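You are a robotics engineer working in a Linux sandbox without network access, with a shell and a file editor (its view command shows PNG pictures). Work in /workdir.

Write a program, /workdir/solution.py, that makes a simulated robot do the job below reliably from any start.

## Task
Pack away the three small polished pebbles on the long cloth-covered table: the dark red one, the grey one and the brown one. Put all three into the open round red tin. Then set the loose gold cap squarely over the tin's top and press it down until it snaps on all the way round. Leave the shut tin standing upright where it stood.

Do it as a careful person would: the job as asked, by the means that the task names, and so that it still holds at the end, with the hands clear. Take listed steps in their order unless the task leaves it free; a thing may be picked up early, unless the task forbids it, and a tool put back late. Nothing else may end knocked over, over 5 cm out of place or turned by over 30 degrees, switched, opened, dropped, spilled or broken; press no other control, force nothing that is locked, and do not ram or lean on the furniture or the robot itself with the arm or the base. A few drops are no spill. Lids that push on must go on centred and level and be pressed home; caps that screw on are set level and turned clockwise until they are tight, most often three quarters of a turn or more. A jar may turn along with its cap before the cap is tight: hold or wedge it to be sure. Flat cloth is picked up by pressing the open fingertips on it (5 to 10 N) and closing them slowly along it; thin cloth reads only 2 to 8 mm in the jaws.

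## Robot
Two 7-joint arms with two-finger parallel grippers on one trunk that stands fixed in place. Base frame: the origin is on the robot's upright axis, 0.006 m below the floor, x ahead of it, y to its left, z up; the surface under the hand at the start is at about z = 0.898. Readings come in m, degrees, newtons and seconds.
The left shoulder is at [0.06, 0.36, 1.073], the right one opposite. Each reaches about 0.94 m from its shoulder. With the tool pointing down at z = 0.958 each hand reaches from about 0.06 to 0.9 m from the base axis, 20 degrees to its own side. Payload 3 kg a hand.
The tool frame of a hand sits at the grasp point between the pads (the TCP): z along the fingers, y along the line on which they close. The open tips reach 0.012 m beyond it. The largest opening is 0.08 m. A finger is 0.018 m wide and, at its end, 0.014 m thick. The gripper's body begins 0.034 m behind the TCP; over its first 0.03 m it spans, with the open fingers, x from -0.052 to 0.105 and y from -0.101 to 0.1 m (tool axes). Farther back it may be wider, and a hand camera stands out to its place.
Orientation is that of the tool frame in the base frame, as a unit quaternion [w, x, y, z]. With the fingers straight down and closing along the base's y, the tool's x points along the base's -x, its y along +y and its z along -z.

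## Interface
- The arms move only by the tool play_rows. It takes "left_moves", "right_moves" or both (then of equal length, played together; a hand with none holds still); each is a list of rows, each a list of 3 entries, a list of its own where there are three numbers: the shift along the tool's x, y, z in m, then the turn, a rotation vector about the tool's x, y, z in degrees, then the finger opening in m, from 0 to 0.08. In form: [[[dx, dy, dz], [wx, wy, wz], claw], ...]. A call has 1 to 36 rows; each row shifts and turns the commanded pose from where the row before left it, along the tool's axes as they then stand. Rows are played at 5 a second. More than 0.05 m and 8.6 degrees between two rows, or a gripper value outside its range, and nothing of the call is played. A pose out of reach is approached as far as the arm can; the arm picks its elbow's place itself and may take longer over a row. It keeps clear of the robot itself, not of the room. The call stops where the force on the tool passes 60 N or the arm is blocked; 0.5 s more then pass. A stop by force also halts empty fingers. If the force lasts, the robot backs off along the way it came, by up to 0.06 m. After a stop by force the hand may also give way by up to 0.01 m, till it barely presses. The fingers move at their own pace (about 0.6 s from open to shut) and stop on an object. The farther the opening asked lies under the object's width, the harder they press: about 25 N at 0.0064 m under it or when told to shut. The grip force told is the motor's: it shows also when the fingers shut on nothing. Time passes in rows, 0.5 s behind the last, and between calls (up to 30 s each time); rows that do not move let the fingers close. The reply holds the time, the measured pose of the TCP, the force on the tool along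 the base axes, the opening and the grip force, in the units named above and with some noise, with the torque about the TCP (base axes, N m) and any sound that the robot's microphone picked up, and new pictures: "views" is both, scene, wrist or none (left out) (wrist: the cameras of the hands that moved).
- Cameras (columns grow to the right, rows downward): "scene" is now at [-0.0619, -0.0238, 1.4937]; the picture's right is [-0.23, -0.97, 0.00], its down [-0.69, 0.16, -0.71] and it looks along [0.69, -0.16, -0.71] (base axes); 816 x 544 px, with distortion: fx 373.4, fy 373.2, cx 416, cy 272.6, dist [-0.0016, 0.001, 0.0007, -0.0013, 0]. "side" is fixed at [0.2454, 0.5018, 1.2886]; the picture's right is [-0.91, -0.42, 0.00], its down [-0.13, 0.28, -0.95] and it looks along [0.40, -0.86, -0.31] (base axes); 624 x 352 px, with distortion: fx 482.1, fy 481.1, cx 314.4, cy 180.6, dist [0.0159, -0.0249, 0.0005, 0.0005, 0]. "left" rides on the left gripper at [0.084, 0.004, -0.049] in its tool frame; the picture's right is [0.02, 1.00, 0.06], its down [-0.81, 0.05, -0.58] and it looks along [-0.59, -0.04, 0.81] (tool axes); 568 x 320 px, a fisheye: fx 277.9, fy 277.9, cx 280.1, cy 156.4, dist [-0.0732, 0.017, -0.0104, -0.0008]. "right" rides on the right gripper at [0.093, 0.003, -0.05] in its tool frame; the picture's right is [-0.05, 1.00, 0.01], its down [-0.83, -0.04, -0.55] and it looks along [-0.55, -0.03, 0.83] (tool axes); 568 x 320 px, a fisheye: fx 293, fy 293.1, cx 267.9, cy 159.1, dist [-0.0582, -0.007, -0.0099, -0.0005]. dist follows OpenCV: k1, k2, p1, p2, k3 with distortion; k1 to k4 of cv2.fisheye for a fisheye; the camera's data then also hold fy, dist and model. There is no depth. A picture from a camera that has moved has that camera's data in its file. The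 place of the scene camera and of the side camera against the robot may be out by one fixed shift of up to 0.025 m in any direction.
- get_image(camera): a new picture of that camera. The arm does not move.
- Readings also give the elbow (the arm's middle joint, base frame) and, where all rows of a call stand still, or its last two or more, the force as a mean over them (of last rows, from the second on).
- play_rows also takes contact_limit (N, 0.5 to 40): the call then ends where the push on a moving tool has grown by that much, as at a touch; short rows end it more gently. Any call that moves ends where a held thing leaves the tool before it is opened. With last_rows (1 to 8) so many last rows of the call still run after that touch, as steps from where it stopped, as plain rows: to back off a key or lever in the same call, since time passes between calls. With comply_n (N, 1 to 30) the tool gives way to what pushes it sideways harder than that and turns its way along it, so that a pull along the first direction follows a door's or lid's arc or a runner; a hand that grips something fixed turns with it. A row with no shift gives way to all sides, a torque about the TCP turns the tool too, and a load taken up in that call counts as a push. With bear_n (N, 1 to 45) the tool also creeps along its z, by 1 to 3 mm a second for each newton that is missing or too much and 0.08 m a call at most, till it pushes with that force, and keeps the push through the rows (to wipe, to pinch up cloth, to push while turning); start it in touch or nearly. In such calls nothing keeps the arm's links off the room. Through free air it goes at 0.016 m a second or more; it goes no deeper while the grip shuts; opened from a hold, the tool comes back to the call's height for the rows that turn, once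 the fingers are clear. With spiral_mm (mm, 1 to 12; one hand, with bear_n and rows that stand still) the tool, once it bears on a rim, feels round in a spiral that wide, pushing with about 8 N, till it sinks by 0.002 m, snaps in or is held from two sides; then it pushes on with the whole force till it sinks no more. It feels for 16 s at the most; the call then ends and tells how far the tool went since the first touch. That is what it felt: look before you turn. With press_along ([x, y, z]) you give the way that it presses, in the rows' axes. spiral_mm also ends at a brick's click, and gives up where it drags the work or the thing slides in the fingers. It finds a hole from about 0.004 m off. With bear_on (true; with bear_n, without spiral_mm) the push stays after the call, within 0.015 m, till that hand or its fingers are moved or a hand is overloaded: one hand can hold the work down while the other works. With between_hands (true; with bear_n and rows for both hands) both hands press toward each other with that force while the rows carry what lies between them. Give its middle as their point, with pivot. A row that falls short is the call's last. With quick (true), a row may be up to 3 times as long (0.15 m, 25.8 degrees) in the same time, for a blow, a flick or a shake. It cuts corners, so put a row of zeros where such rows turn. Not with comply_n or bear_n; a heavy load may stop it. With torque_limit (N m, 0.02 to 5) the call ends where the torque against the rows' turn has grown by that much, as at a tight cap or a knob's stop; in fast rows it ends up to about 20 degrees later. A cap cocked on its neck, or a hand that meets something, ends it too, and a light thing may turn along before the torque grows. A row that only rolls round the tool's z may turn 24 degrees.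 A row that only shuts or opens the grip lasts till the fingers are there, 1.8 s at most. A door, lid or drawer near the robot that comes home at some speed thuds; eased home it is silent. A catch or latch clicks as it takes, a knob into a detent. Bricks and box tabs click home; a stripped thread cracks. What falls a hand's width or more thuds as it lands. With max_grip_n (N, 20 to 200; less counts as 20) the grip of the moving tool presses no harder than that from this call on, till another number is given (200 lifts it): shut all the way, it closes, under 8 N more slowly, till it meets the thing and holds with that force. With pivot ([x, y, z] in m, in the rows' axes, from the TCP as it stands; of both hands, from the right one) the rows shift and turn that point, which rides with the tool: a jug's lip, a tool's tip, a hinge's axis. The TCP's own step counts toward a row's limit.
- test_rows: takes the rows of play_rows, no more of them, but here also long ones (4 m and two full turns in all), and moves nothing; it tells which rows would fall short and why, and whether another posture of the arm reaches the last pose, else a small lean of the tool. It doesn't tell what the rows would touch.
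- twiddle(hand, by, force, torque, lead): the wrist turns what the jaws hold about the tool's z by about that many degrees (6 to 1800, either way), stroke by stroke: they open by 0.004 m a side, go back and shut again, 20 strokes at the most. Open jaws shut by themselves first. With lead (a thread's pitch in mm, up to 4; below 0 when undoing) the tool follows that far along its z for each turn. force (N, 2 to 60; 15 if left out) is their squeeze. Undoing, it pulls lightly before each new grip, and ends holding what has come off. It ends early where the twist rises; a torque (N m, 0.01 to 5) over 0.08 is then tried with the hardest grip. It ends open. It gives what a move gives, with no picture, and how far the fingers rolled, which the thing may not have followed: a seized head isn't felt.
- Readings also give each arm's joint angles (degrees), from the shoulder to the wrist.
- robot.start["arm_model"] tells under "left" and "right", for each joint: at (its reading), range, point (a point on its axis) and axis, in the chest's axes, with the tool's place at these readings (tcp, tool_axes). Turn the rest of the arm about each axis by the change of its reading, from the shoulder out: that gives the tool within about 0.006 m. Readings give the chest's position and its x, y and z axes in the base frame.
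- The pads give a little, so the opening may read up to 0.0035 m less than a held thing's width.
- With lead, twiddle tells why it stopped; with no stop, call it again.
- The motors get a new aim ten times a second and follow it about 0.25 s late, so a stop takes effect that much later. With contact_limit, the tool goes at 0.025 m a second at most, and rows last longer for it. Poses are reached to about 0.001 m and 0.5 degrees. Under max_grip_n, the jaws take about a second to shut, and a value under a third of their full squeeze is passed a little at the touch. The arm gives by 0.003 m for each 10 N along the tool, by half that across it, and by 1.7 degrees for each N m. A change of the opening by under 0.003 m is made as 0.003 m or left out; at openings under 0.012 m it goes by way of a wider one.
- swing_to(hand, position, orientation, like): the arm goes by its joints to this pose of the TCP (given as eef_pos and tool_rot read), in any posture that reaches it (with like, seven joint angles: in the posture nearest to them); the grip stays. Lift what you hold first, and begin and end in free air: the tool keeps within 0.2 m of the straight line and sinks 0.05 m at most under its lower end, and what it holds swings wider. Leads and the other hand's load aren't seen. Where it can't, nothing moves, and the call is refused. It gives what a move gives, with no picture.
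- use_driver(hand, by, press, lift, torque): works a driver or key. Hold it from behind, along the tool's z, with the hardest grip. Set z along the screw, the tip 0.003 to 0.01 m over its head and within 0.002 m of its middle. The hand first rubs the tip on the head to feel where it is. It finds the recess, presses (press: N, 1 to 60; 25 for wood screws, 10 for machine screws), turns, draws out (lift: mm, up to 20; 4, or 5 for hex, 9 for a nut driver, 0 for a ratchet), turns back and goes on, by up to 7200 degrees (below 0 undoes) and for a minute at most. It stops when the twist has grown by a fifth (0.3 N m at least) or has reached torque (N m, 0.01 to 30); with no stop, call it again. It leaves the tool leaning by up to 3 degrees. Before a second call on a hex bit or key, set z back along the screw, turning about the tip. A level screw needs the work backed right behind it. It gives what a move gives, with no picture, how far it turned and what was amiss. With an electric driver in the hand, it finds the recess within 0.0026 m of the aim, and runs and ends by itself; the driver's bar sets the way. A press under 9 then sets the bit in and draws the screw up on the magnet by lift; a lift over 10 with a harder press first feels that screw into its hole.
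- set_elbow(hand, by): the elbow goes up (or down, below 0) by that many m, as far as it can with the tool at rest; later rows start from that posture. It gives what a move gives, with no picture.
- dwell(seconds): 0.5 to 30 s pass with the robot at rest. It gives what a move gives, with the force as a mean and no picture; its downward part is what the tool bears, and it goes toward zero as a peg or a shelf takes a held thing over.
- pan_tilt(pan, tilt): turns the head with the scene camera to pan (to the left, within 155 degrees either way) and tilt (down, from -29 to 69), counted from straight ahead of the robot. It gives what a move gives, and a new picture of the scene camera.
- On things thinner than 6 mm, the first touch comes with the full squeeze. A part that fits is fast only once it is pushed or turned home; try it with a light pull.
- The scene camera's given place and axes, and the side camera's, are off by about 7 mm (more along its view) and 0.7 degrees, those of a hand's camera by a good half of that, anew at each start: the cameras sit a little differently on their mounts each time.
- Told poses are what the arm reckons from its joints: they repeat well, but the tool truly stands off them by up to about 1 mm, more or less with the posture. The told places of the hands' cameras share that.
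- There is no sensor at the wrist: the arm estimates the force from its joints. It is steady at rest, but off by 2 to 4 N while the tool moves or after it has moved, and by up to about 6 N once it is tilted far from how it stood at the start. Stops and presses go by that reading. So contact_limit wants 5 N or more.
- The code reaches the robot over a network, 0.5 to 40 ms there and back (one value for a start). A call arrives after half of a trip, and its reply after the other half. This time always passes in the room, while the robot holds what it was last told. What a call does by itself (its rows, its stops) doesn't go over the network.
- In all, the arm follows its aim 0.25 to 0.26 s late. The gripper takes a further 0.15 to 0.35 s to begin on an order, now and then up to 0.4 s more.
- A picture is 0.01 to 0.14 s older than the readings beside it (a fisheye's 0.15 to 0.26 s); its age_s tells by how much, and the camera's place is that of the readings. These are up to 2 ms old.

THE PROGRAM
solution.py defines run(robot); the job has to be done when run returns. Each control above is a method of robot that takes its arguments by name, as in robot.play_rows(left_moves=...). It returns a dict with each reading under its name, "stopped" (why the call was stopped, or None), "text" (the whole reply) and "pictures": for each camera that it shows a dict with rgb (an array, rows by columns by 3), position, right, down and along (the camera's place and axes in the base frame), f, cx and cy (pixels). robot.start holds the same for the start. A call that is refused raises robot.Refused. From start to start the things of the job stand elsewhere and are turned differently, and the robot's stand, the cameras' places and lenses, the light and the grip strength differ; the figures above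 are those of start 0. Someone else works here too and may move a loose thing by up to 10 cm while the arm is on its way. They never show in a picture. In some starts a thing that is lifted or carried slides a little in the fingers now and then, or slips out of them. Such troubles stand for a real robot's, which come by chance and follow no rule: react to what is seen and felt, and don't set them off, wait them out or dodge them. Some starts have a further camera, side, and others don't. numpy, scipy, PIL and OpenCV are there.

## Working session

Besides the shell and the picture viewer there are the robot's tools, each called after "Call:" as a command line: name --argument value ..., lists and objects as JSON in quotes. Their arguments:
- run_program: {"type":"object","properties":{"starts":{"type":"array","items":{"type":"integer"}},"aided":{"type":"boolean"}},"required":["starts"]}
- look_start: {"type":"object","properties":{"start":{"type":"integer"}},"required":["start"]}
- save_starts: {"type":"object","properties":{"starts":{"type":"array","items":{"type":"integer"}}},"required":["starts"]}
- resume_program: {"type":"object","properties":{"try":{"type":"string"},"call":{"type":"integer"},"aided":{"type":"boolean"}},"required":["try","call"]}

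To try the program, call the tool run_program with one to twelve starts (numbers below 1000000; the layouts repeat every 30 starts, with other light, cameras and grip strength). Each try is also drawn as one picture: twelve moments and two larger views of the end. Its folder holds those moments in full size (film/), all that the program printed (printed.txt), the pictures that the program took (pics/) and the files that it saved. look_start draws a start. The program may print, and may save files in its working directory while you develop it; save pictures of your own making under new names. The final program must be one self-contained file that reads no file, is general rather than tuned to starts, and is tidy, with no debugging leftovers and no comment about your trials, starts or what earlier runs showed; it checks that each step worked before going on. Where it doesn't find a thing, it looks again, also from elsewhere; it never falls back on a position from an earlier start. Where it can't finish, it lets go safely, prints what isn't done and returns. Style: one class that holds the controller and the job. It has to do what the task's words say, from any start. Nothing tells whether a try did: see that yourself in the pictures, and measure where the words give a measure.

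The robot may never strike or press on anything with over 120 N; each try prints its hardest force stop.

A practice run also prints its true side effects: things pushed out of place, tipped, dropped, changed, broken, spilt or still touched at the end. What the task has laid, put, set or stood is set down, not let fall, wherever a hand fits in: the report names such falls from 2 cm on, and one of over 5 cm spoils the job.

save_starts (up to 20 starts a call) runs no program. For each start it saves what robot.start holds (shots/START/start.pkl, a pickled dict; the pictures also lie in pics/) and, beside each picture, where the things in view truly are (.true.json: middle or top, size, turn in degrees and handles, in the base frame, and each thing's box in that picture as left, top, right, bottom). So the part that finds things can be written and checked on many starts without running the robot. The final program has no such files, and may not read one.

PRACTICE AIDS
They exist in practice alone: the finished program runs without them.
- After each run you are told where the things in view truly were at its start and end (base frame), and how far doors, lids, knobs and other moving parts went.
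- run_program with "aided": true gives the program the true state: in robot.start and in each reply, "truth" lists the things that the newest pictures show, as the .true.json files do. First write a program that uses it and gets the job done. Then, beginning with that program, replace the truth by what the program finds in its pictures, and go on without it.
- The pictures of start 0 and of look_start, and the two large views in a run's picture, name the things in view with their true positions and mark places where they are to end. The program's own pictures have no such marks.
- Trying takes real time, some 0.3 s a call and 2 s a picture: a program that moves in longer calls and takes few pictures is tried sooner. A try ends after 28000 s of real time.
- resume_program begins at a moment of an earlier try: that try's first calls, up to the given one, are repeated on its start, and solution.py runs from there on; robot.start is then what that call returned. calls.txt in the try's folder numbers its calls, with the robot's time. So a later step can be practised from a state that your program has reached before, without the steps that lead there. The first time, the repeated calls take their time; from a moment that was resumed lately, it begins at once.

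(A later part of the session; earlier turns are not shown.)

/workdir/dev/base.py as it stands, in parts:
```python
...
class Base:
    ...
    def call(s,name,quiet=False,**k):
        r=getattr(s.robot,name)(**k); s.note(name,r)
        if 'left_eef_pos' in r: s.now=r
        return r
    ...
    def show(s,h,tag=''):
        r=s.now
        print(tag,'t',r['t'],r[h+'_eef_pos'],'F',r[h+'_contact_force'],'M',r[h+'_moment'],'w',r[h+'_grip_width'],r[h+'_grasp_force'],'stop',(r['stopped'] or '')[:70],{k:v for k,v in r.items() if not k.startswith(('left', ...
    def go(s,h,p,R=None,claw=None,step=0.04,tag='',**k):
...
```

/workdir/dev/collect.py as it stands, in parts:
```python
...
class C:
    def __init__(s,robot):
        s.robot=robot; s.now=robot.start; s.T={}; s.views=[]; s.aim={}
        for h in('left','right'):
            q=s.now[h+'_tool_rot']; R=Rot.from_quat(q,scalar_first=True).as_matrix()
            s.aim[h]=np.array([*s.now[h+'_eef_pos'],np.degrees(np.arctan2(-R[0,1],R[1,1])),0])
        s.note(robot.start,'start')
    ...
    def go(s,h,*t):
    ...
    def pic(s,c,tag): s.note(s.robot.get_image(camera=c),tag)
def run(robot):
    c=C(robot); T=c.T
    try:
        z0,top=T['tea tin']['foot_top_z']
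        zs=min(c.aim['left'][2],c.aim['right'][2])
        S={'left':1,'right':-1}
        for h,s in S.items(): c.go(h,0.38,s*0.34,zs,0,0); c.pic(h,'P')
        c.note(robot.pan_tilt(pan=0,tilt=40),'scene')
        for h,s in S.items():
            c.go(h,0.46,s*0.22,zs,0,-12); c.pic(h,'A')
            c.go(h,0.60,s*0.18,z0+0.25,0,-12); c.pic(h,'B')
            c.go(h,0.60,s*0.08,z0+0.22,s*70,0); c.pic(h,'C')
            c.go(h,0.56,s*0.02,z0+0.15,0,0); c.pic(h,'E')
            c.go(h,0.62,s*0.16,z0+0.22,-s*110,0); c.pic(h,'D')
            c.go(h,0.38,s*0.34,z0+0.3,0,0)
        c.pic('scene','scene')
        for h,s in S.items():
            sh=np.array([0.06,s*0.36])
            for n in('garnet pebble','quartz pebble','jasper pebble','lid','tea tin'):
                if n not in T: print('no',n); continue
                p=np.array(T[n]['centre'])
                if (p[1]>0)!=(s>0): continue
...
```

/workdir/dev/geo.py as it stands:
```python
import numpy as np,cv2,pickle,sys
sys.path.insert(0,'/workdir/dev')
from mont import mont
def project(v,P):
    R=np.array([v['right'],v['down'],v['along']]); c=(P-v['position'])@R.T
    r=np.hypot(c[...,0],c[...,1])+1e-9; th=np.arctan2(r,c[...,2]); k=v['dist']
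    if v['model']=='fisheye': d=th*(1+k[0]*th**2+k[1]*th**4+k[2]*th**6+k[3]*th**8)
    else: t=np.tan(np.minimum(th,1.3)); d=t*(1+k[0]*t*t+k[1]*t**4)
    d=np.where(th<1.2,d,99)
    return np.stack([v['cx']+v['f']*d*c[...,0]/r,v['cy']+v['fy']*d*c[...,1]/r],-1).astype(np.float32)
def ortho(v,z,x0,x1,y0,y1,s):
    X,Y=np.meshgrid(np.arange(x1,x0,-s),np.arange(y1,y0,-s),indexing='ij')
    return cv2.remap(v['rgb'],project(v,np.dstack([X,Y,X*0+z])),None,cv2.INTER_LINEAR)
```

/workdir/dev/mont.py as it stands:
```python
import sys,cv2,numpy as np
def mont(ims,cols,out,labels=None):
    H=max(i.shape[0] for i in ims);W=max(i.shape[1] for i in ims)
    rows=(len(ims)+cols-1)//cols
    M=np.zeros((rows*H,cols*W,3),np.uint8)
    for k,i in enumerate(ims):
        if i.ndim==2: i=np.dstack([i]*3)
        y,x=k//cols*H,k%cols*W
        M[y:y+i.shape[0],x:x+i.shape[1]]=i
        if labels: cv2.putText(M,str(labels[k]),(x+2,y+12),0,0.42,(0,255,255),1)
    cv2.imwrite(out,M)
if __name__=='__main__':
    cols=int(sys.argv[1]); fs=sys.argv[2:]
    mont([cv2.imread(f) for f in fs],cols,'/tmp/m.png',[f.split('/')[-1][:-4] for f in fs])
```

View /tmp/m.png

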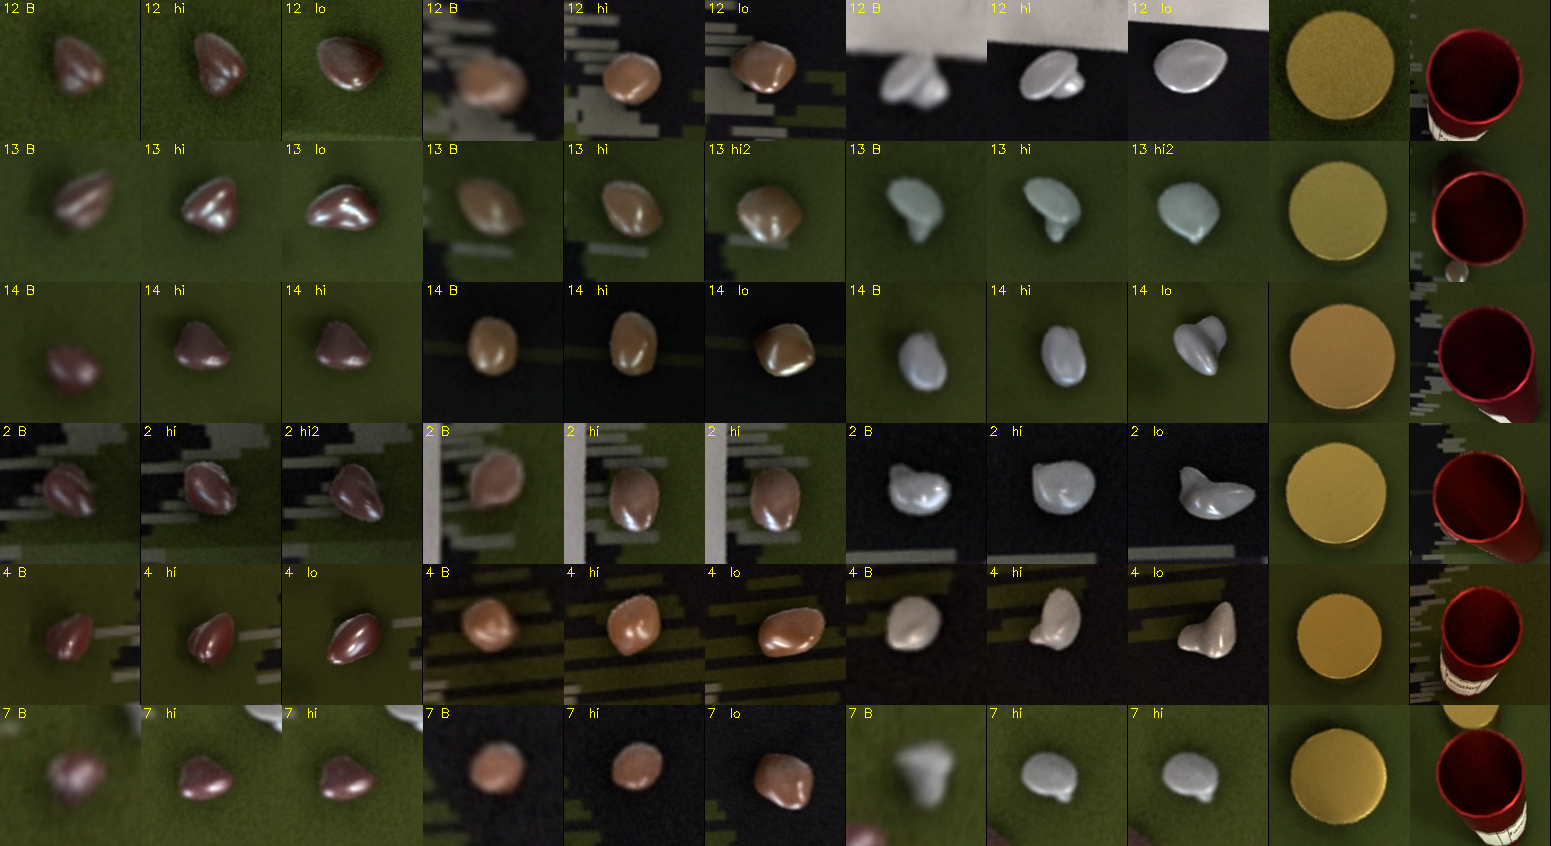

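```bash
cd /workdir; python3 - <<'E'
import sys,glob; sys.path.insert(0,'dev'); sys.path.insert(0,'.')
from geo import *
def col(v,p,r):
    o=ortho(v,p[2],p[0]-r,p[0]+r,p[1]-r,p[1]+r,r/8).reshape(-1,3); return np.median(o,0).astype(int)
def white(v):
    a=cv2.blur(v['rgb'],(3,3)).reshape(-1,3).astype(float); mn=a.min(1); mx=a.max(1)
    ok=(mx<250)&(mn>0.7*mx); a=a[ok]; mn=mn[ok]
    return np.median(a[mn>0.6*np.percentile(mn,99)],0).astype(int)
def green(v):
    a=cv2.blur(v['rgb'],(3,3)).reshape(-1,3).astype(float)
    return np.median(a[(a[:,1]>1.3*a[:,2])&(a[:,1]>a[:,0])&(a[:,1]>15)],0).astype(int)
for f in sorted(glob.glob('runs/006*/data.pkl')):
    D=pickle.load(open(f,'rb')); T=D['T']
    for v in D['views']:
        if (v['tag']=='A' or v is D['views'][6]) or ('start12' in f and v['cam']=='left'):
            print(f[14:16],v['cam'][0],v['tag'][-9:].ljust(9),'W',white(v),'G',green(v),*([ 'letter',col(v,T['letter']['centre'],0.02)]+[col(v,T[n]['centre'],0.006) for n in('garnet pebble','jasper pebble','quartz pebble','lid')] if v['tag'] in('A','scene') else []))
E
```

```text
12 l start     W [143 139 138] G [34 38 16]
12 l P         W [148 144 144] G [37 41 18]
12 s scene     W [140 154 140] G [38 49 23] letter [116 128 116] [32 42 15] [46 51 44] [115 127 115] [96 85 39]
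12 l A         W [159 157 157] G [35 38 17] letter [123 118 115] [68 57 59] [78 61 49] [105 101 103] [107  81  40]
12 l B         W [149 147 147] G [31 34 14]
12 l C         W [141 138 137] G [31 34 14]
12 l E         W [137 133 130] G [34 38 16]
12 l D         W [132 128 126] G [31 34 14]
12 r A         W [142 146 120] G [32 39 14] letter [116 122 112] [53 39 35] [81 73 60] [83 91 90] [100  83  36]
12 l pebble hi W [123 121 120] G [30 33 14]
12 l ebble hi2 W [109 105 102] G [27 30 12]
12 l pebble lo W [128 123 120] G [31 34 16]
12 l pebble hi W [145 144 146] G [32 35 15]
12 l ebble hi2 W [120 117 116] G [29 32 15]
12 l pebble lo W [118 116 117] G [36 41 17]
12 l ea tin hi W [121 118 116] G [29 32 13]
12 l a tin hi2 W [119 116 114] G [30 34 14]
13 s scene     W [156 142 145] G [49 50 32] letter [116 103 104] [36 34 17] [52 37 28] [33 31 23] [89 69 39]
13 l A         W [163 159 154] G [36 37 15] letter [119 110 102] [64 47 42] [70 50 39] [55 51 49] [100  75  35]
13 r A         W [133 146 135] G [34 41 19] letter [103 112 106] [75 70 70] [73 65 53] [80 89 86] [90 82 39]
14 s scene     W [149 154 140] G [34 40 18] letter [108 110 100] [24 25 11] [56 46 35] [46 48 45] [89 73 35]
14 l A         W [144 151 132] G [30 37 13] letter [109 111  99] [47 40 35] [80 68 54] [62 66 62] [90 71 30]
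14 r A         W [117 118 111] G [30 34 14] letter [97 98 98] [39 30 24] [59 45 38] [74 74 76] [90 69 35]
2/ s scene     W [165 168 149] G [38 43 16] letter [105 104  91] [43 44 33] [51 52 38] [7 7 7] [105  86  39]
2/ l A         W [144 144 146] G [32 36 15] letter [101  99  97] [45 34 35] [60 44 37] [84 85 88] [91 74 35]
2/ r A         W [163 159 148] G [37 41 17] letter [112 109 103] [62 37 35] [130 135 134] [103 103 103] [108  88  40]
4/ s scene     W [143 140 147] G [34 37 16] letter [110 107 108] [35 34 15] [20 19 13] [21 22 16] [83 65 28]
4/ l A         W [170 151 136] G [50 51 26] letter [128 112  96] [51 33 28] [115  87  73] [99 91 84] [108  75  24]
4/ r A         W [157 144 142] G [37 38 14] letter [121 111 105] [63 34 29] [60 45 36] [90 84 83] [106  79  31]
7/ s scene     W [187 182 173] G [45 49 21] letter [131 124 115] [51 39 26] [53 40 35] [60 60 48] [103  80  32]
7/ l A         W [174 171 164] G [45 49 21] letter [135 131 128] [80 63 63] [97 70 59] [76 75 73] [191 196 199]
7/ r A         W [179 177 166] G [41 47 19] letter [127 126 120] [166 174 172] [87 69 58] [48 50 47] [113  92  39]
```

```bash
cd /workdir; cat > dev/vis.py <<'E'
import cv2
import numpy as np
from scipy.optimize import least_squares
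from scipy.spatial.transform import Rotation


class Vis:
    CAMERAS = ("left", "right", "scene")

    def __init__(self):
        self.mount = {c: np.zeros(6) for c in self.CAMERAS}
        self.gain = {}
        self.table = None

    def make_view(self, camera, picture, now):
        view = dict(picture, camera=camera, image=picture["rgb"].astype(np.float32))
        view["axes"] = Rotation.from_matrix(np.column_stack([picture[k] for k in ("right", "down", "along")])).as_matrix()
        view["open"] = np.ones(picture["rgb"].shape[:2], np.float32)
        if camera != "scene":
            place = np.array(now[camera + "_eef_pos"])
            axes = Rotation.from_quat(now[camera + "_tool_rot"], scalar_first=True).as_matrix()
            half = now[camera + "_grip_width"] / 2
            outline = ((-0.005, 0.016), (0.021, 0.016), (0.034, -0.02), (0.034, -0.035), (0.0, -0.035))
            for side in (-1, 1):
                corners = np.array([(x, side * (half + y), z) for x in (-0.014, 0.014) for y, z in outline])
                pixels = self.project(view, place + corners @ axes.T, 1.4)
                cv2.fillConvexPoly(view["open"], cv2.convexHull(pixels.astype(np.int32)), 0)
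        return view

    def frame(self, view):
        error = self.mount[view["camera"]]
        return view["position"] + view["axes"] @ error[:3], view["axes"] @ Rotation.from_rotvec(error[3:]).as_matrix()

    @staticmethod
    def lens(view, angle):
        k = view["dist"]
        if view["model"] == "fisheye":
            return angle * np.polyval([k[3], k[2], k[1], k[0], 1], np.minimum(angle, 1.15) ** 2)
        slope = np.tan(np.minimum(angle, 1.15))
        return slope * np.polyval([k[4], k[1], k[0], 1], slope ** 2)

    def project(self, view, points, widest=1.03):
        eye, axes = self.frame(view)
        local = (points - eye) @ axes
        off = np.hypot(local[..., 0], local[..., 1]) + 1e-9
        angle = np.arctan2(off, local[..., 2])
        scale = np.where(angle < widest, self.lens(view, angle), 20) / off
        return (local[..., :2] * scale[..., None] * (view["f"], view["fy"]) + (view["cx"], view["cy"])).astype(np.float32)

    def sample(self, view, points, image=None):
        pixels = self.project(view, points)
        if image is None:
            image = view["image"] * self.gain[view["camera"]]
        return cv2.remap(image, pixels, None, cv2.INTER_LINEAR), cv2.remap(view["open"], pixels, None, cv2.INTER_LINEAR) > 0.99

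    @staticmethod
    def grid(low, high, step, z):
        x, y = np.meshgrid(np.arange(low[0], high[0], step), np.arange(low[1], high[1], step), indexing="ij")
        return np.dstack([x, y, np.full_like(x, z)])

    @staticmethod
    def blur(image, sigma):
        return cv2.GaussianBlur(image.astype(np.float32), (0, 0), sigma)

    def balance(self, views):
        for camera in {v["camera"] for v in views}:
            colours = np.vstack([cv2.blur(v["image"], (3, 3))[::3, ::3].reshape(-1, 3) for v in views if v["camera"] == camera])
            least, most = colours.min(1), colours.max(1)
            pale = (most < 250) & (least > 0.7 * most)
            white = np.median(colours[pale & (least > 0.6 * np.percentile(least[pale], 99))], 0)
            r, g, b = (colours / white).T
            green = np.median(g[(g > 1.3 * b) & (g > 1.03 * r) & (g > 0.1)])
            self.gain[camera] = (1 / (white * green)).astype(np.float32)

    @staticmethod
    def cloth(colour):
        r, g, b = np.moveaxis(colour, -1, 0)
        return (r < 1.08 * g + 0.1) & (b < g + 0.3) & (g < 2.3)

    LOW, HIGH = np.array([0.36, -0.6]), np.array([1.06, 0.6])

    def texture(self, view, points, step):
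        colour, seen = self.sample(view, points)
        grey = np.log(colour.sum(2) + 1)
        weight = seen.astype(np.float32)
        fine, wide = (self.blur(grey * weight, s) / (self.blur(weight, s) + 1e-6) for s in (1.0, 6.0))
        return (fine - wide) * weight, seen & self.cloth(self.blur(colour, 0.003 / step))

    def find_table(self, views, heights):
        scores = []
        for z in heights:
            points = self.grid(self.LOW + (0.14, 0), self.HIGH, 0.005, z)
            maps = [self.texture(v, points, 0.005) for v in views]
            maps = [np.clip(t, -0.2, 0.2) * ok for t, ok in maps]
            scores.append((sum(maps) ** 2).sum() / (sum((m ** 2).sum() for m in maps) + 1e-9))
        self.table = heights[int(np.argmax(scores))]
        return scores

    def match(self, views, step):
        points = self.grid(self.LOW, self.HIGH, step, self.table)
        maps, usable, sharp = [], [], []
        for view in views:
            texture, ok = self.texture(view, points, step)
            maps.append(np.clip(128 + 250 * texture, 0, 255).astype(np.uint8))
            usable.append(cv2.erode(ok.astype(np.uint8), np.ones((19, 19), np.uint8), borderValue=0) > 0)
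            eye = self.frame(view)[0]
            sharp.append(usable[-1] * view["f"] * (eye[2] - self.table) / ((points - eye) ** 2).sum(2))
        best = np.argmax(sharp, 0)
        pairs = []
        for i, first in enumerate(views):
            strong = cv2.cornerMinEigenVal(maps[i], 11) > 0.001
            corners = cv2.goodFeaturesToTrack(maps[i], 120, 0.02, 7, mask=(usable[i] & strong & (best == i)).astype(np.uint8), blockSize=11)
            if corners is None:
                continue
            corners = corners[:, 0]
            column, row = corners.astype(int).T
            for j, second in enumerate(views):
                start = corners[sharp[j][row, column] > 0.4 / step]
                if j == i or len(start) == 0:
                    continue
                end, found, _ = cv2.calcOpticalFlowPyrLK(maps[i], maps[j], start, None, winSize=(17, 17), maxLevel=2 if step > 0.002 else 0)
                alike = [cv2.matchTemplate(cv2.getRectSubPix(maps[i], (17, 17), a.tolist()), cv2.getRectSubPix(maps[j], (17, 17), b.tolist()), cv2.TM_CCOEFF_NORMED).item() for a, b in zip(start, end)]
                good = (found[:, 0] > 0) & (np.array(alike) > 0.8)
                if good.any():
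                    rays = []
                    for view, cells in ((first, start[good]), (second, end[good])):
                        eye, axes = self.frame(view)
                        rays.append((np.column_stack([self.LOW + step * cells[:, ::-1], np.full(len(cells), self.table)]) - eye) @ axes)
                    pairs.append((first, rays[0], second, rays[1]))
        return pairs

    def land(self, view, rays, z):
        eye, axes = self.frame(view)
        rays = rays @ axes.T
        return eye[:2] + rays[:, :2] * (z - eye[2]) / rays[:, 2:]

    def calibrate(self, views, steps=(0.003, 0.0025, 0.0015, 0.0012)):
        spread = np.concatenate([np.repeat((0.015, 0.015) if c == "scene" else (0.004, 0.007), 3) for c in self.CAMERAS])

        def misfit(values, pairs, step):
            self.mount = dict(zip(self.CAMERAS, (values[:-1] * spread).reshape(-1, 6)))
            self.table = values[-1]
            gaps = np.vstack([self.land(a, p, self.table) - self.land(b, q, self.table) for a, p, b, q in pairs]) / (0.4 * step)
            gaps /= (1 + (gaps ** 2).sum(1, keepdims=True)) ** 0.4
            return np.append(gaps, values[:-1])

        for step in steps:
            pairs = self.match(views, step)
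            guess = np.append(np.concatenate([self.mount[c] for c in self.CAMERAS]) / spread, self.table)
            fit = least_squares(misfit, guess, args=(pairs, step), x_scale="jac", max_nfev=25)
            misfit(fit.x, pairs, step)
        return pairs
E
cat > dev/t1.py <<'E'
import sys,glob,time; sys.path.insert(0,'dev')
from geo import *
from vis import Vis
np.set_printoptions(precision=2,suppress=True,linewidth=200)
for f in sorted(glob.glob('runs/006*/data.pkl')):
    D=pickle.load(open(f,'rb')); T=D['T']; z0=T['lid']['foot_top_z'][0]
    s=Vis(); V=[s.make_view(v['cam'],v,v['now']) for v in D['views'] if v['cam']!='side' and v['tag']!='start']
    A=[v for v in V if v['tag'] in('P','A')]
    S=V[:13]
    t=time.time()
    s.balance(S)
    zs=A[0]['now']['left_eef_pos'][2]
    sc=s.find_table(A,zs-np.arange(0.15,0.55,0.008)); z1=s.table; t1=time.time()-t
    pairs=s.calibrate(S)
    g=np.linalg.norm(np.vstack([s.land(a,p,s.table)-s.land(b,q,s.table) for a,p,b,q in pairs]),axis=1)
    print(f,'coarse %.1f fine %.1f'%((z1-z0)*1e3,(s.table-z0)*1e3),'score',max(sc),np.median(sc),len(g),np.percentile(g*1e3,[50,90]),'t %.1f %.1f'%(t1,time.time()-t))
    k=np.repeat([1e3,57.3],3)
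    print('   ',*[s.mount[c]*k for c in s.CAMERAS])
    pickle.dump((s,V,T),open(f.replace('data','cal'),'wb'))
    pairs=s.calibrate(V,(0.0012,))
    print('   ',*[s.mount[c]*k for c in s.CAMERAS],'%.1f'%((s.table-z0)*1e3))
E
python3 dev/t1.py
```

```text
runs/006_start12/data.pkl coarse 1.9 fine -0.8 score 2.598128 1.315299 473 [0.71 2.99] t 0.9 7.5
    [-2.61  4.02  0.47 -0.19  0.37  0.19] [ 1.68 -1.29 -0.56 -0.22  0.1  -0.43] [20.42 -7.3   2.95  0.29  0.83  0.01]
    [-2.17  3.8  -0.44 -0.28  0.23  0.29] [ 1.15 -1.41 -0.88 -0.14  0.15 -0.27] [19.11 -8.93  7.42  0.33  0.61 -0.14] -0.3
runs/006_start13/data.pkl coarse -1.8 fine -0.2 score 2.642364 1.196918 615 [0.58 1.84] t 0.9 7.9
    [-0.4  -1.07  1.19 -0.26  0.07 -0.03] [ 0.4  -1.3   4.43  0.3   0.16  0.44] [0. 0. 0. 0. 0. 0.]
    [-0.28 -0.7   0.   -0.34  0.04  0.09] [-0.59 -1.55  4.24  0.06  0.45  0.31] [ 0.08  1.97  1.72 -0.07  0.02 -0.04] 1.6
runs/006_start14/data.pkl coarse -1.6 fine -1.0 score 2.3490047 1.2230648 817 [0.76 1.75] t 0.8 7.2
    [-1.46 -1.76  2.3   0.11  0.12 -0.24] [ 3.75  2.8  -1.5  -0.09 -0.3   0.35] [ 0.66  1.86 16.87 -0.4   0.07 -0.04]
    [-1.62 -1.92  2.55  0.08  0.15 -0.27] [ 3.73  2.19 -0.15 -0.2  -0.24  0.3 ] [ 6.43 -6.61  8.73 -1.06 -0.29  0.14] -1.0
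runs/006_start2/data.pkl coarse -10.1 fine -1.0 score 2.4944174 1.3363996 750 [0.59 2.32] t 0.9 6.6
    [-1.5  -2.82  3.06  0.08  0.28 -0.14] [-3.17 -1.37 -7.23 -0.25  0.38 -0.06] [ 11.62 -12.6    1.58   0.49   0.43  -0.14]
    [-1.69 -2.67  2.04  0.06  0.26 -0.16] [-4.15 -1.06 -8.05 -0.25  0.44 -0.09] [ 10.72 -12.9    3.59   0.53   0.44  -0.06] -0.2
runs/006_start4/data.pkl coarse -0.9 fine -1.4 score 2.5398588 1.268908 674 [0.4 1.1] t 0.8 6.0
    [-0.73 -4.61  2.92  0.03  0.11 -0.1 ] [-0.67 -0.39  4.8  -0.19 -0.03  0.29] [0. 0. 0. 0. 0. 0.]
    [-0.86 -3.95  1.89  0.07  0.14 -0.08] [-1.07  0.01  3.83 -0.18  0.01  0.33] [-0.11  1.81  1.5  -0.08 -0.01  0.03] -0.6
runs/006_start7/data.pkl coarse 0.4 fine -5.0 score 2.7797658 1.211915 589 [0.64 2.28] t 0.8 6.5
    [-0.1  -6.84  3.01 -0.37  0.38 -0.38] [ 1.06 -4.53  1.19 -0.38 -0.03 -0.33] [-5.7  -0.78 -1.03  0.01 -0.27  0.09]
    [ 1.07 -5.68 -0.33 -0.46  0.24 -0.27] [ 0.66 -2.09 -1.56 -0.26  0.01 -0.25] [-26.5    4.33  13.23  -0.1   -0.93   0.46] -1.9
```

```bash
cd /workdir; cat > dev/t2.py <<'E'
import sys,glob,time; sys.path.insert(0,'dev')
from geo import *
from vis import Vis
ims=[]
for f in ('runs/006_start7/cal.pkl','runs/006_start14/cal.pkl'):
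    s,V,T=pickle.load(open(f,'rb'))
    pairs=s.calibrate(V,(0.0012,0.0012))
    st=0.001
    im=np.clip(s.sample(V[2],s.grid(s.LOW,s.HIGH,st,s.table))[0]*45,0,255).astype(np.uint8)[...,::-1].copy()
    for a,p,b,q in pairs:
        P=s.land(a,p,s.table);Q=s.land(b,q,s.table)
        c=(0,0,255) if a['camera']!=b['camera'] else (0,255,255)
        for u,w in zip(P,Q):
            u0=((u-s.LOW)/st)[::-1]; cv2.line(im,u0.astype(int),(u0+((w-u)/st*20)[::-1]).astype(int),c)
    ims.append(im[60:660])
mont(ims,1,'/tmp/m.png')
E
python3 dev/t2.py
```

```text
(no output)
```

View /tmp/m.png

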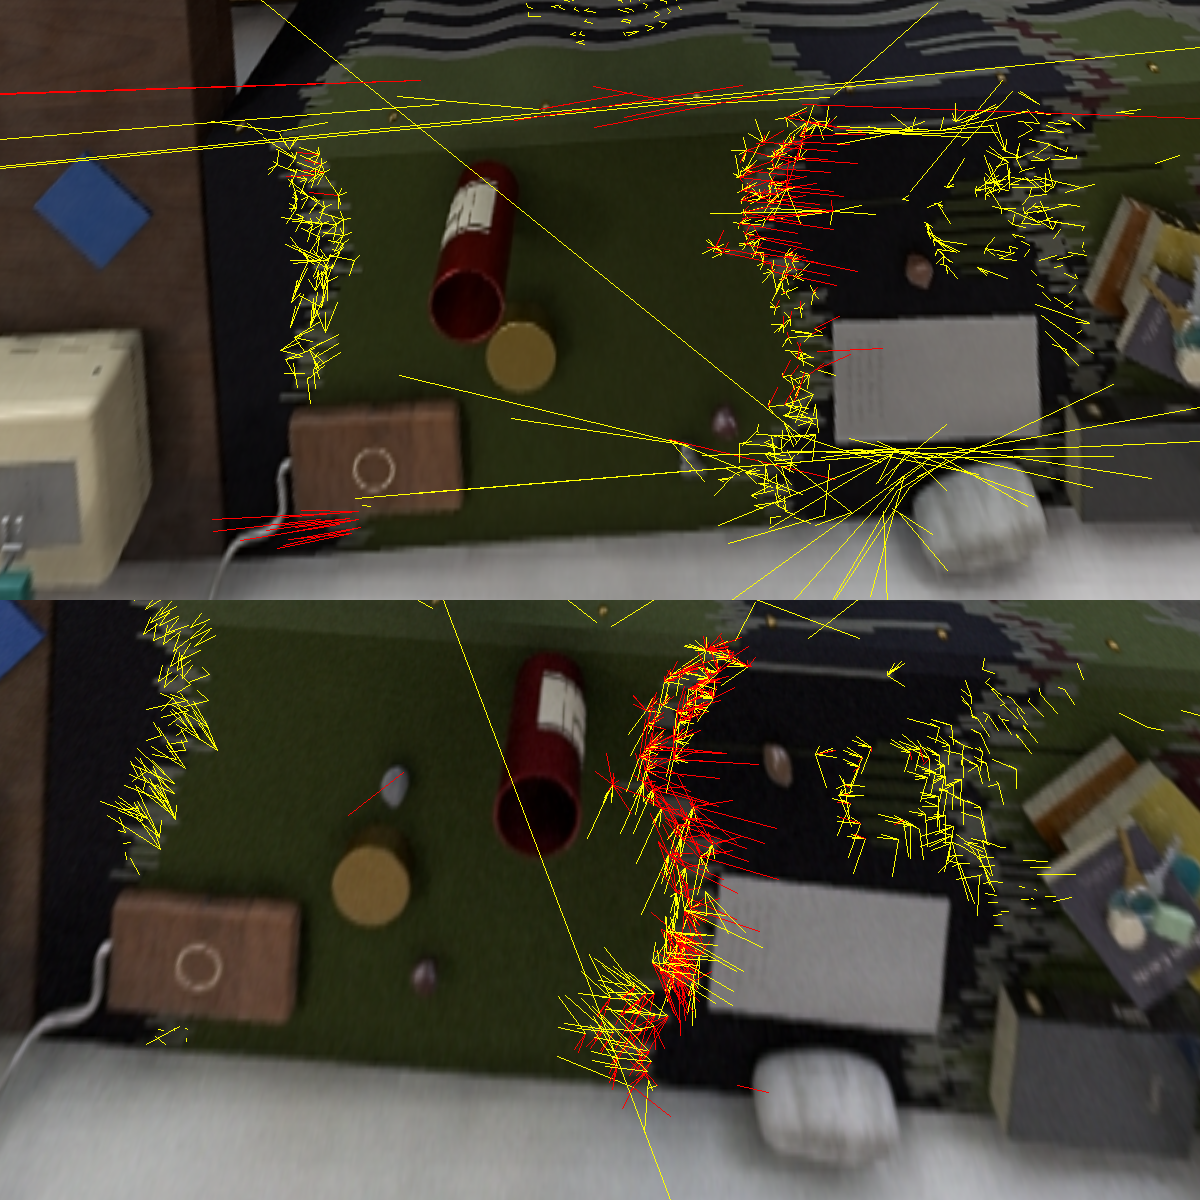

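```bash
cd /workdir; cat > dev/t3.py <<'E'
import sys,glob,time; sys.path.insert(0,'dev')
from geo import *
from vis import *
np.set_printoptions(precision=2,suppress=True,linewidth=200)
def joints(model,now,h):
    m=model[h]; q=np.radians(np.array(now[h+'_joint angles'])-m['at']); R=np.eye(3);t=np.zeros(3);out=[]
    for a,p,d in zip(np.array(m['axis']),np.array(m['point']),q):
        out.append((R@a,R@p+t+now['chest position'])); Q=Rotation.from_rotvec(a*d).as_matrix(); t=t+R@(p-Q@p); R=R@Q
    return np.array(out)
for f in sorted(glob.glob('runs/006*/cal.pkl')):
    s,V,T=pickle.load(open(f,'rb')); z0=T['lid']['foot_top_z'][0]; model=pickle.load(open(f.replace('cal','data'),'rb'))['model']
    s.calibrate(V,(0.0015,))
    for h in('left','right'):
        W=[v for v in V if v['camera']==h]
        for i,v in enumerate(W): v['i']=i
        pairs=s.match(W,0.0012)
        I=np.concatenate([[a['i']]*len(p) for a,p,b,q in pairs]);J=np.concatenate([[b['i']]*len(p) for a,p,b,q in pairs])
        P=np.vstack([p for a,p,b,q in pairs]);Q=np.vstack([q for a,p,b,q in pairs])
        E=np.array([v['position'] for v in W]);A=np.array([v['axes'] for v in W]); JJ=np.array([joints(model,v['now'],h) for v in W])
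        def warp(P,l):
            r=np.hypot(P[:,0],P[:,1]); th=np.arctan2(r,P[:,2]); u=P[:,:2]*(th/r)[:,None]
            u=u*(1+l[0]+l[1]*th**2)[:,None]+l[2:4]; th=np.linalg.norm(u,axis=1)
            return np.column_stack([u*(np.sin(th)/th)[:,None],np.cos(th)])
        def gaps(x,mode):
            m=x[1:7]*np.repeat([0.004,0.007],3); e=E+A@m[:3]; a=A@Rotation.from_rotvec(m[3:]).as_matrix(); p,q=P,Q; k=7
            if 'L' in mode: l=x[k:k+4]*0.01; p,q=warp(P,l),warp(Q,l); k+=4
            if 'J' in mode:
                d=x[k:k+7]*0.001; k+=7
                e=e+(np.cross(JJ[:,:,0],e[:,None]-JJ[:,:,1])*d[:,None]).sum(1); a=Rotation.from_rotvec((JJ[:,:,0]*d[:,None]).sum(1)).as_matrix()@a
            if 'V' in mode:
                d=x[k:].reshape(-1,6); e=e+d[:,:3]*0.0005; a=Rotation.from_rotvec(d[:,3:]*0.002).as_matrix()@a
            def land(i,p):
                r=np.einsum('nij,nj->ni',a[i],p); return e[i,:2]+r[:,:2]*((z0+x[0]*1e-3-e[i,2])/r[:,2])[:,None]
            return (land(I,p)-land(J,q))
        def res(x,mode):
            g=gaps(x,mode)/0.0005; g/=(1+(g**2).sum(1,keepdims=True))**0.4; return np.append(g,x[1:])
        print(f,h,len(W),len(P))
        for mode in('','L','J','V','LV'):
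            n=7+4*('L' in mode)+7*('J' in mode)+6*len(W)*('V' in mode)
            x=np.zeros(n); x[1:7]=s.mount[h]/np.repeat([0.004,0.007],3)
            x=least_squares(res,x,args=(mode,),max_nfev=40).x
            print('   ',mode.ljust(3),np.percentile(np.linalg.norm(gaps(x,mode),axis=1)*1e3,[50,80]),'z %.1f'%x[0],x[1:7]*np.repeat([4,0.4],3),x[7:11] if 'L' in mode else '',x[-6*len(W):].reshape(-1,6).std(0)*np.repeat([0.5,0.115],3) if 'V' in mode else '')
    if 'start14' in f: break
E
python3 dev/t3.py
```

```text
runs/006_start12/cal.pkl left 14 743
        [0.81 1.56] z -0.0 [-2.18  3.95 -0.68 -0.28  0.23  0.29]  
    L   [0.66 1.33] z -0.3 [-2.42  3.7  -1.56 -0.24  0.05  0.28] [-0.6   0.23  0.42  0.1 ] 
    J   [0.68 1.33] z 1.2 [-2.34  4.86 -1.62 -0.26  0.27  0.27]  
    V   [0.25 0.57] z 1.4 [-2.21  4.99 -1.84 -0.23  0.22  0.25]  [0.12 0.2  0.3  0.04 0.03 0.12]
    LV  [0.24 0.56] z 1.1 [-2.16  4.66 -1.69 -0.21  0.21  0.24] [-0.1   0.1   0.01  0.09] [0.14 0.19 0.3  0.04 0.03 0.12]
runs/006_start12/cal.pkl right 11 221
        [0.59 1.32] z -2.6 [ 3.48 -3.14  0.57 -0.11  0.11 -0.29]  
    L   [0.52 1.16] z -2.2 [ 3.92 -2.83 -0.58  0.07  0.39 -0.28] [ 0.1  -0.45 -0.56  0.26] 
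    J   [0.54 1.12] z -2.6 [ 2.82 -2.91  0.25 -0.09  0.19 -0.26]  
    V   [0.45 0.9 ] z -0.0 [ 2.96 -1.3  -1.67  0.03  0.14 -0.23]  [0.08 0.08 0.19 0.03 0.04 0.02]
    LV  [0.45 0.9 ] z -0.5 [ 3.05 -1.78 -1.65  0.07  0.19 -0.22] [-0.15  0.03 -0.09  0.12] [0.06 0.07 0.19 0.03 0.04 0.02]
runs/006_start13/cal.pkl left 6 357
        [0.43 1.46] z 1.4 [-0.48 -0.38 -0.33 -0.27  0.06  0.06]  
    L   [0.4  1.26] z 0.7 [-0.66 -1.34 -2.3  -0.2  -0.07  0.07] [-0.76  0.07  0.28  0.33] 
    J   [0.42 0.99] z 1.8 [ 0.03  0.26 -0.8  -0.19 -0.02 -0.02]  
    V   [0.2 0.4] z 3.2 [-0.38  0.44 -1.67 -0.29  0.07 -0.19]  [0.04 0.18 0.27 0.03 0.06 0.07]
    LV  [0.2  0.39] z 2.5 [-0.45 -0.09 -1.66 -0.26 -0.09 -0.19] [-0.3   0.08  0.31  0.11] [0.04 0.18 0.24 0.03 0.06 0.07]
runs/006_start13/cal.pkl right 16 507
        [0.8 1.5] z 2.2 [-0.69 -1.2   3.54  0.06  0.47  0.25]  
    L   [0.67 1.36] z 2.0 [-0.64 -1.54  3.51 -0.13  0.21  0.26] [-0.38  0.61  0.43 -0.23] 
    J   [0.5  0.92] z 1.0 [-0.1  -1.71  3.65  0.1   0.38  0.16]  
    V   [0.26 0.52] z 5.2 [-0.03  1.23 -0.04  0.22  0.29  0.18]  [0.21 0.2  0.4  0.04 0.06 0.05]
    LV  [0.26 0.51] z 4.5 [ 0.02  0.41 -0.14  0.22  0.27  0.17] [-0.37  0.24  0.04  0.17] [0.19 0.17 0.39 0.04 0.06 0.05]
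runs/006_start14/cal.pkl left 9 671
        [0.61 1.11] z -2.3 [-2.21 -2.38  3.57  0.11  0.24 -0.36]  
    L   [0.54 1.21] z -1.7 [-2.34 -2.22  2.94  0.21  0.03 -0.35] [ 0.17 -0.24  0.39  0.21] 
    J   [0.58 1.07] z -2.9 [-2.34 -2.57  3.81  0.09  0.27 -0.39]  
    V   [0.17 0.32] z 1.9 [-2.18 -0.02 -0.16  0.23  0.22 -0.33]  [0.11 0.29 0.37 0.05 0.05 0.04]
    LV  [0.16 0.32] z 1.8 [-2.17 -0.22 -0.41  0.12  0.12 -0.31] [-0.32  0.12  0.16 -0.14] [0.08 0.32 0.36 0.06 0.05 0.05]
runs/006_start14/cal.pkl right 14 431
        [0.59 0.96] z 1.3 [ 4.49  2.06 -2.36 -0.35 -0.26 -0.05]  
    L   [0.52 0.95] z 2.3 [ 4.    2.8  -4.6  -0.56 -0.37 -0.1 ] [-0.41  0.    0.29 -0.41] 
    J   [0.39 0.78] z -0.7 [ 3.8   1.23 -0.95 -0.36 -0.18 -0.08]  
    V   [0.18 0.38] z 1.9 [ 3.75  2.83 -3.06 -0.26 -0.2   0.03]  [0.17 0.1  0.21 0.04 0.04 0.02]
    LV  [0.18 0.38] z 1.9 [ 4.03  2.99 -3.68 -0.34 -0.08  0.03] [-0.14 -0.06 -0.26 -0.15] [0.18 0.09 0.17 0.04 0.04 0.03]
```

```bash
cd /workdir; python3 - <<'E'
s=open('dev/collect.py').read()
s=s[:s.index('def run(robot)')]+'''
def run(robot):
    c=C(robot); T=c.T
    try:
        z0,top=T['tea tin']['foot_top_z']; h='left'
        c.go('right',0.38,-0.34,z0+0.3,0,0)
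        home=(0.60,0.2,z0+0.15,-20,0)
        for k,away in enumerate([(0.6,0.2,z0+0.15,40,0),(0.6,0.2,z0+0.15,-80,0),(0.5,0.3,z0+0.25,-20,0),(0.65,0.1,z0+0.15,-20,-15)]):
            c.go(h,*away); c.go(h,*home); c.pic(h,'%d a'%k)
            for t in (0.5,0.5,2):
                c.now=robot.dwell(seconds=t); c.pic(h,'%d %g'%(k,t))
    finally:
        pickle.dump(dict(views=c.views,T=T,T0=robot.start['truth'],model=robot.start['arm_model']),open('data.pkl','wb'))
'''
open('solution.py','w').write(s)
E
```

```text
(no output)
```

Call:
run_program --starts '[12]' --aided true

```text
start 12: the program ran to its end; ended at 38 s after 37 calls; force stops 0; side effects: none; picture: runs/007_start12/film.png
truly, at the start (base frame, m): garnet pebble middle [0.582, -0.221, 1.03], turned 54.0 degrees; tea tin middle [0.667, 0.068, 1.067], turned -95.0 degrees; quartz pebble middle [0.756, 0.243, 1.029], turned 113.0 degrees; jasper pebble middle [0.726, 0.402, 1.029], turned 128.0 degrees; lid middle [0.748, -0.164, 1.029], turned 0.0 degrees
truly, at the end (base frame, m): garnet pebble middle [0.582, -0.221, 1.03], turned 54.0 degrees; tea tin middle [0.667, 0.068, 1.067], turned -95.0 degrees; quartz pebble middle [0.756, 0.243, 1.029], turned 113.0 degrees; jasper pebble middle [0.726, 0.402, 1.029], turned 128.0 degrees; letter middle [0.848, 0.275, 1.02], its own corners [[0.773, 0.167, 1.02], [0.907, 0.158, 1.02], [0.923, 0.383, 1.02], [0.79, 0.392, 1.02]], 100% lying open; wrapped bundle middle [0.97, 0.291, 1.038], turned 11.0 degrees; lid middle [0.748, -0.164, 1.029], turned 0.0 degrees; key ring middle [0.715, 0.595, 1.058], turned -26.0 degrees; book middle [0.745, 0.584, 1.05], turned -61.0 degrees; stiff felt patch middle [0.506, -0.631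, 1.022], turned 2.0 degrees
```

```bash
cd /workdir; cat > dev/t4.py <<'E'
import sys,glob,time; sys.path.insert(0,'dev')
from geo import *
from vis import *
np.set_printoptions(precision=2,suppress=True,linewidth=200)
D=pickle.load(open(sorted(glob.glob('runs/*/data.pkl'))[-1],'rb')); T=D['T']
s=Vis(); V=[s.make_view(v['cam'],v,v['now']) for v in D['views'] if v['tag']!='start']
s.balance(V); s.table=T['tea tin']['foot_top_z'][0]
for v in V:
    out=[]
    for a,p,b,q in s.match([V[3],dict(v)],0.0012):
        out.append((s.land(a,p,s.table)-s.land(b,q,s.table))*(1 if a is V[3] else -1))
    g=np.vstack(out)*1e3
    print(v['tag'].ljust(6),(v['position']-V[3]['position'])*1e3,Rotation.from_matrix(v['axes']@V[3]['axes'].T).as_rotvec(degrees=True),'gap',np.median(g,0),np.median(abs(g-np.median(g,0)),0),v['now']['left_joint angles'])
E
python3 dev/t4.py
```

```text
0 a    [0. 0. 0.] [ 0.    0.   -0.03] gap [ 0.11 -0.04] [0.11 0.11] [4.1, 0.1, 12.5, 103.7, -0.1, 76.3, -3.3]
0 0.5  [0. 0. 0.] [ 0. -0.  0.] gap [0.   0.02] [0.03 0.07] [4.1, 0.1, 12.5, 103.7, -0.1, 76.3, -3.3]
0 0.5  [0. 0. 0.] [ 0. -0. -0.] gap [0.02 0.01] [0.04 0.06] [4.1, 0.1, 12.5, 103.7, -0.1, 76.3, -3.3]
0 2    [0. 0. 0.] [0. 0. 0.] gap [0. 0.] [0. 0.] [4.1, 0.1, 12.5, 103.7, -0.1, 76.3, -3.3]
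1 a    [ 0.2  0.8 -0.2] [-0.01  0.05 -0.32] gap [-0.11 -0.16] [0.07 0.09] [4.5, 0.1, 12.1, 103.7, -0.1, 76.3, -3.6]
1 0.5  [ 0.2  0.9 -0.2] [-0.01  0.06 -0.35] gap [-0.02 -0.3 ] [0.05 0.11] [4.5, 0.1, 12.1, 103.7, -0.1, 76.3, -3.6]
1 0.5  [ 0.2  0.9 -0.2] [-0.01  0.05 -0.35] gap [-0.03 -0.28] [0.05 0.08] [4.5, 0.1, 12.1, 103.7, -0.1, 76.3, -3.6]
1 2    [ 0.2  0.9 -0.2] [-0.01  0.05 -0.35] gap [-0.03 -0.27] [0.06 0.07] [4.5, 0.1, 12.1, 103.7, -0.1, 76.3, -3.6]
2 a    [0.3 0.5 0. ] [ 0.01  0.08 -0.37] gap [-0.22 -0.27] [0.16 0.14] [4.4, 0.2, 12.1, 103.6, -0.1, 76.4, -3.6]
2 0.5  [ 0.3  0.6 -0.1] [-0.01  0.05 -0.34] gap [-0.1  -0.25] [0.05 0.11] [4.4, 0.1, 12.1, 103.6, -0.1, 76.3, -3.6]
2 0.5  [ 0.3  0.6 -0.2] [-0.01  0.06 -0.34] gap [-0.01 -0.23] [0.07 0.07] [4.4, 0.2, 12.1, 103.6, -0.1, 76.3, -3.6]
2 2    [ 0.3  0.6 -0.2] [-0.01  0.06 -0.34] gap [-0.02 -0.24] [0.05 0.1 ] [4.4, 0.2, 12.1, 103.6, -0.1, 76.3, -3.6]
3 a    [-0.5  0.9 -0.6] [-0.09 -0.12 -0.38] gap [0.2  0.04] [0.06 0.09] [3.7, -0.1, 12.9, 104.0, -0.1, 76.0, -3.7]
3 0.5  [-0.3  0.7 -0.5] [-0.07 -0.11 -0.38] gap [0.11 0.14] [0.04 0.07] [3.7, 0.0, 12.9, 103.9, -0.1, 76.1, -3.7]
3 0.5  [-0.4  0.8 -0.5] [-0.07 -0.11 -0.38] gap [0.2  0.05] [0.03 0.06] [3.7, 0.0, 12.9, 103.9, -0.1, 76.1, -3.7]
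3 2    [-0.4  0.8 -0.5] [-0.07 -0.11 -0.38] gap [0.2  0.05] [0.04 0.07] [3.7, 0.0, 12.9, 103.9, -0.1, 76.1, -3.7]
```

```bash
cd /workdir; python3 - <<'E'
s=open('dev/t3.py').read()
s=s.replace("e=e+d[:,:3]*0.0005; a=Rotation.from_rotvec(d[:,3:]*0.002)","e=e+d[:,:3]*(0.001*('r' not in mode)); a=Rotation.from_rotvec(d[:,3:]*0.003*('t' not in mode))")
s=s.replace("for mode in('','L','J','V','LV')","for mode in('J','Vt','Vr','V')").replace("[0.5,0.115]","[1,0.17]").replace("d=x[k:k+7]*0.001","d=x[k:k+7]*0.005")
s=s.replace("    if 'start14' in f","            if mode=='Vt' and 'start14' in f and h=='left':\n                for v,d in zip(W,x[7:].reshape(-1,6)): print('       ',v['tag'][-8:],d[:3],v['now'][h+'_eef_pos'],v['now'][h+'_joint angles'])\n    if 'start14' in f")
open('dev/t3.py','w').write(s)
E
python3 dev/t3.py
```

```text
runs/006_start12/cal.pkl left 14 743
    J   [0.69 1.31] z 1.3 [-2.27  4.9  -1.72 -0.27  0.24  0.31]  
    Vt  [0.32 0.87] z -0.3 [-2.25  4.15 -0.24 -0.22  0.24  0.24]  [0.37 0.26 0.44 0.   0.   0.  ]
    Vr  [0.28 0.66] z 5.7 [-2.56  7.4  -5.43 -0.23  0.23  0.22]  [0.   0.   0.   0.07 0.06 0.11]
    V   [0.23 0.55] z -0.4 [-2.24  3.89 -0.27 -0.24  0.23  0.24]  [0.21 0.3  0.42 0.04 0.04 0.13]
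runs/006_start12/cal.pkl right 11 221
    J   [0.49 0.99] z -4.4 [ 2.65 -2.6   0.4  -0.05  0.18 -0.24]  
    Vt  [0.46 0.9 ] z -0.3 [ 3.08 -1.45 -1.43  0.03  0.16 -0.24]  [0.25 0.33 0.43 0.   0.   0.  ]
    Vr  [0.46 0.92] z 0.7 [ 2.85 -0.78 -2.1   0.04  0.1  -0.24]  [0.   0.   0.   0.05 0.07 0.03]
    V   [0.44 0.88] z -0.1 [ 3.01 -1.46 -1.48  0.02  0.14 -0.21]  [0.11 0.18 0.3  0.03 0.03 0.02]
runs/006_start13/cal.pkl left 6 357
    J   [0.37 0.92] z 0.7 [ 0.25  0.2  -0.43 -0.16 -0.05 -0.03]  
    Vt  [0.28 0.53] z 1.2 [-1.23 -0.22  0.16 -0.25  0.22 -0.32]  [0.3  0.47 0.58 0.   0.   0.  ]
    Vr  [0.21 0.39] z 7.0 [-0.14  2.14 -4.85 -0.3   0.02 -0.08]  [0.   0.   0.   0.02 0.11 0.08]
    V   [0.19 0.39] z 2.6 [-0.39  0.21 -0.87 -0.28  0.08 -0.2 ]  [0.1  0.37 0.36 0.04 0.06 0.06]
runs/006_start13/cal.pkl right 16 507
    J   [0.5  0.91] z 0.8 [-0.06 -1.76  3.75  0.11  0.37  0.17]  
    Vt  [0.29 0.54] z 4.3 [0.07 0.91 0.78 0.26 0.29 0.21]  [0.45 0.55 0.58 0.   0.   0.  ]
    Vr  [0.31 0.58] z 6.4 [-0.17  1.88 -0.75  0.21  0.31  0.21]  [0.   0.   0.   0.09 0.1  0.07]
    V   [0.25 0.5 ] z 5.4 [ 0.03  1.28 -0.04  0.21  0.27  0.2 ]  [0.29 0.32 0.5  0.04 0.06 0.06]
runs/006_start14/cal.pkl left 9 671
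    J   [0.53 1.03] z -4.4 [-2.13 -2.87  4.95  0.17  0.18 -0.21]  
    Vt  [0.2  0.44] z -0.2 [-2.54 -1.08  1.53  0.22  0.31 -0.49]  [0.37 0.33 0.64 0.   0.   0.  ]
        P [-0.51 -0.38  0.88] [0.3802, 0.3402, 1.3264] [16.8, -38.0, -7.7, 115.6, -4.9, 102.0, 9.8]
        A [-0.66 -0.43 -1.44] [0.4599, 0.2199, 1.3271] [19.8, -12.3, -2.0, 92.3, 3.3, 111.2, 18.8]
        B [-0.11  0.18 -0.39] [0.6003, 0.1802, 1.2522] [18.8, 11.9, -2.1, 74.5, 3.8, 105.0, 17.4]
        C [0.28 0.33 0.31] [0.6, 0.0801, 1.222] [28.3, 9.1, -1.0, 84.7, 0.0, 86.1, 97.5]
        E [ 0.64  0.56 -0.15] [0.5605, 0.0199, 1.1515] [28.5, 7.7, 6.0, 96.9, -0.6, 75.3, 34.6]
        D [ 0.09 -0.02  0.65] [0.6199, 0.1603, 1.2216] [15.4, 6.2, 4.5, 88.6, -0.3, 85.0, -90.2]
        ebble hi [-0.07 -0.32 -0.24] [0.5701, 0.1726, 1.141] [9.1, -3.2, 10.9, 111.9, 0.5, 71.2, -0.3]
        bble hi2 [ 0.17 -0.18  0.28] [0.5702, 0.1728, 1.141] [11.2, -3.2, 8.7, 111.9, 0.4, 71.2, -90.3]
        ebble lo [0.17 0.25 0.12] [0.5704, 0.173, 1.0614] [11.3, -0.1, 8.9, 120.2, 0.0, 59.9, -89.9]
    Vr  [0.21 0.41] z 3.4 [-2.1   0.59 -1.92  0.23  0.18 -0.28]  [0.   0.   0.   0.08 0.08 0.05]
    V   [0.16 0.31] z 2.0 [-2.15  0.02 -0.05  0.23  0.21 -0.31]  [0.13 0.36 0.47 0.06 0.05 0.04]
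runs/006_start14/cal.pkl right 14 431
    J   [0.37 0.72] z -2.3 [ 3.59  1.14 -0.42 -0.34 -0.16 -0.11]  
    Vt  [0.22 0.42] z 0.8 [ 3.49  2.57 -1.97 -0.23 -0.15 -0.08]  [0.42 0.25 0.42 0.   0.   0.  ]
    Vr  [0.23 0.46] z 3.0 [ 3.72  3.15 -3.86 -0.29 -0.2   0.02]  [0.   0.   0.   0.05 0.07 0.03]
    V   [0.18 0.37] z 0.5 [ 3.67  2.29 -1.94 -0.25 -0.19  0.04]  [0.29 0.15 0.29 0.05 0.04 0.03]
```

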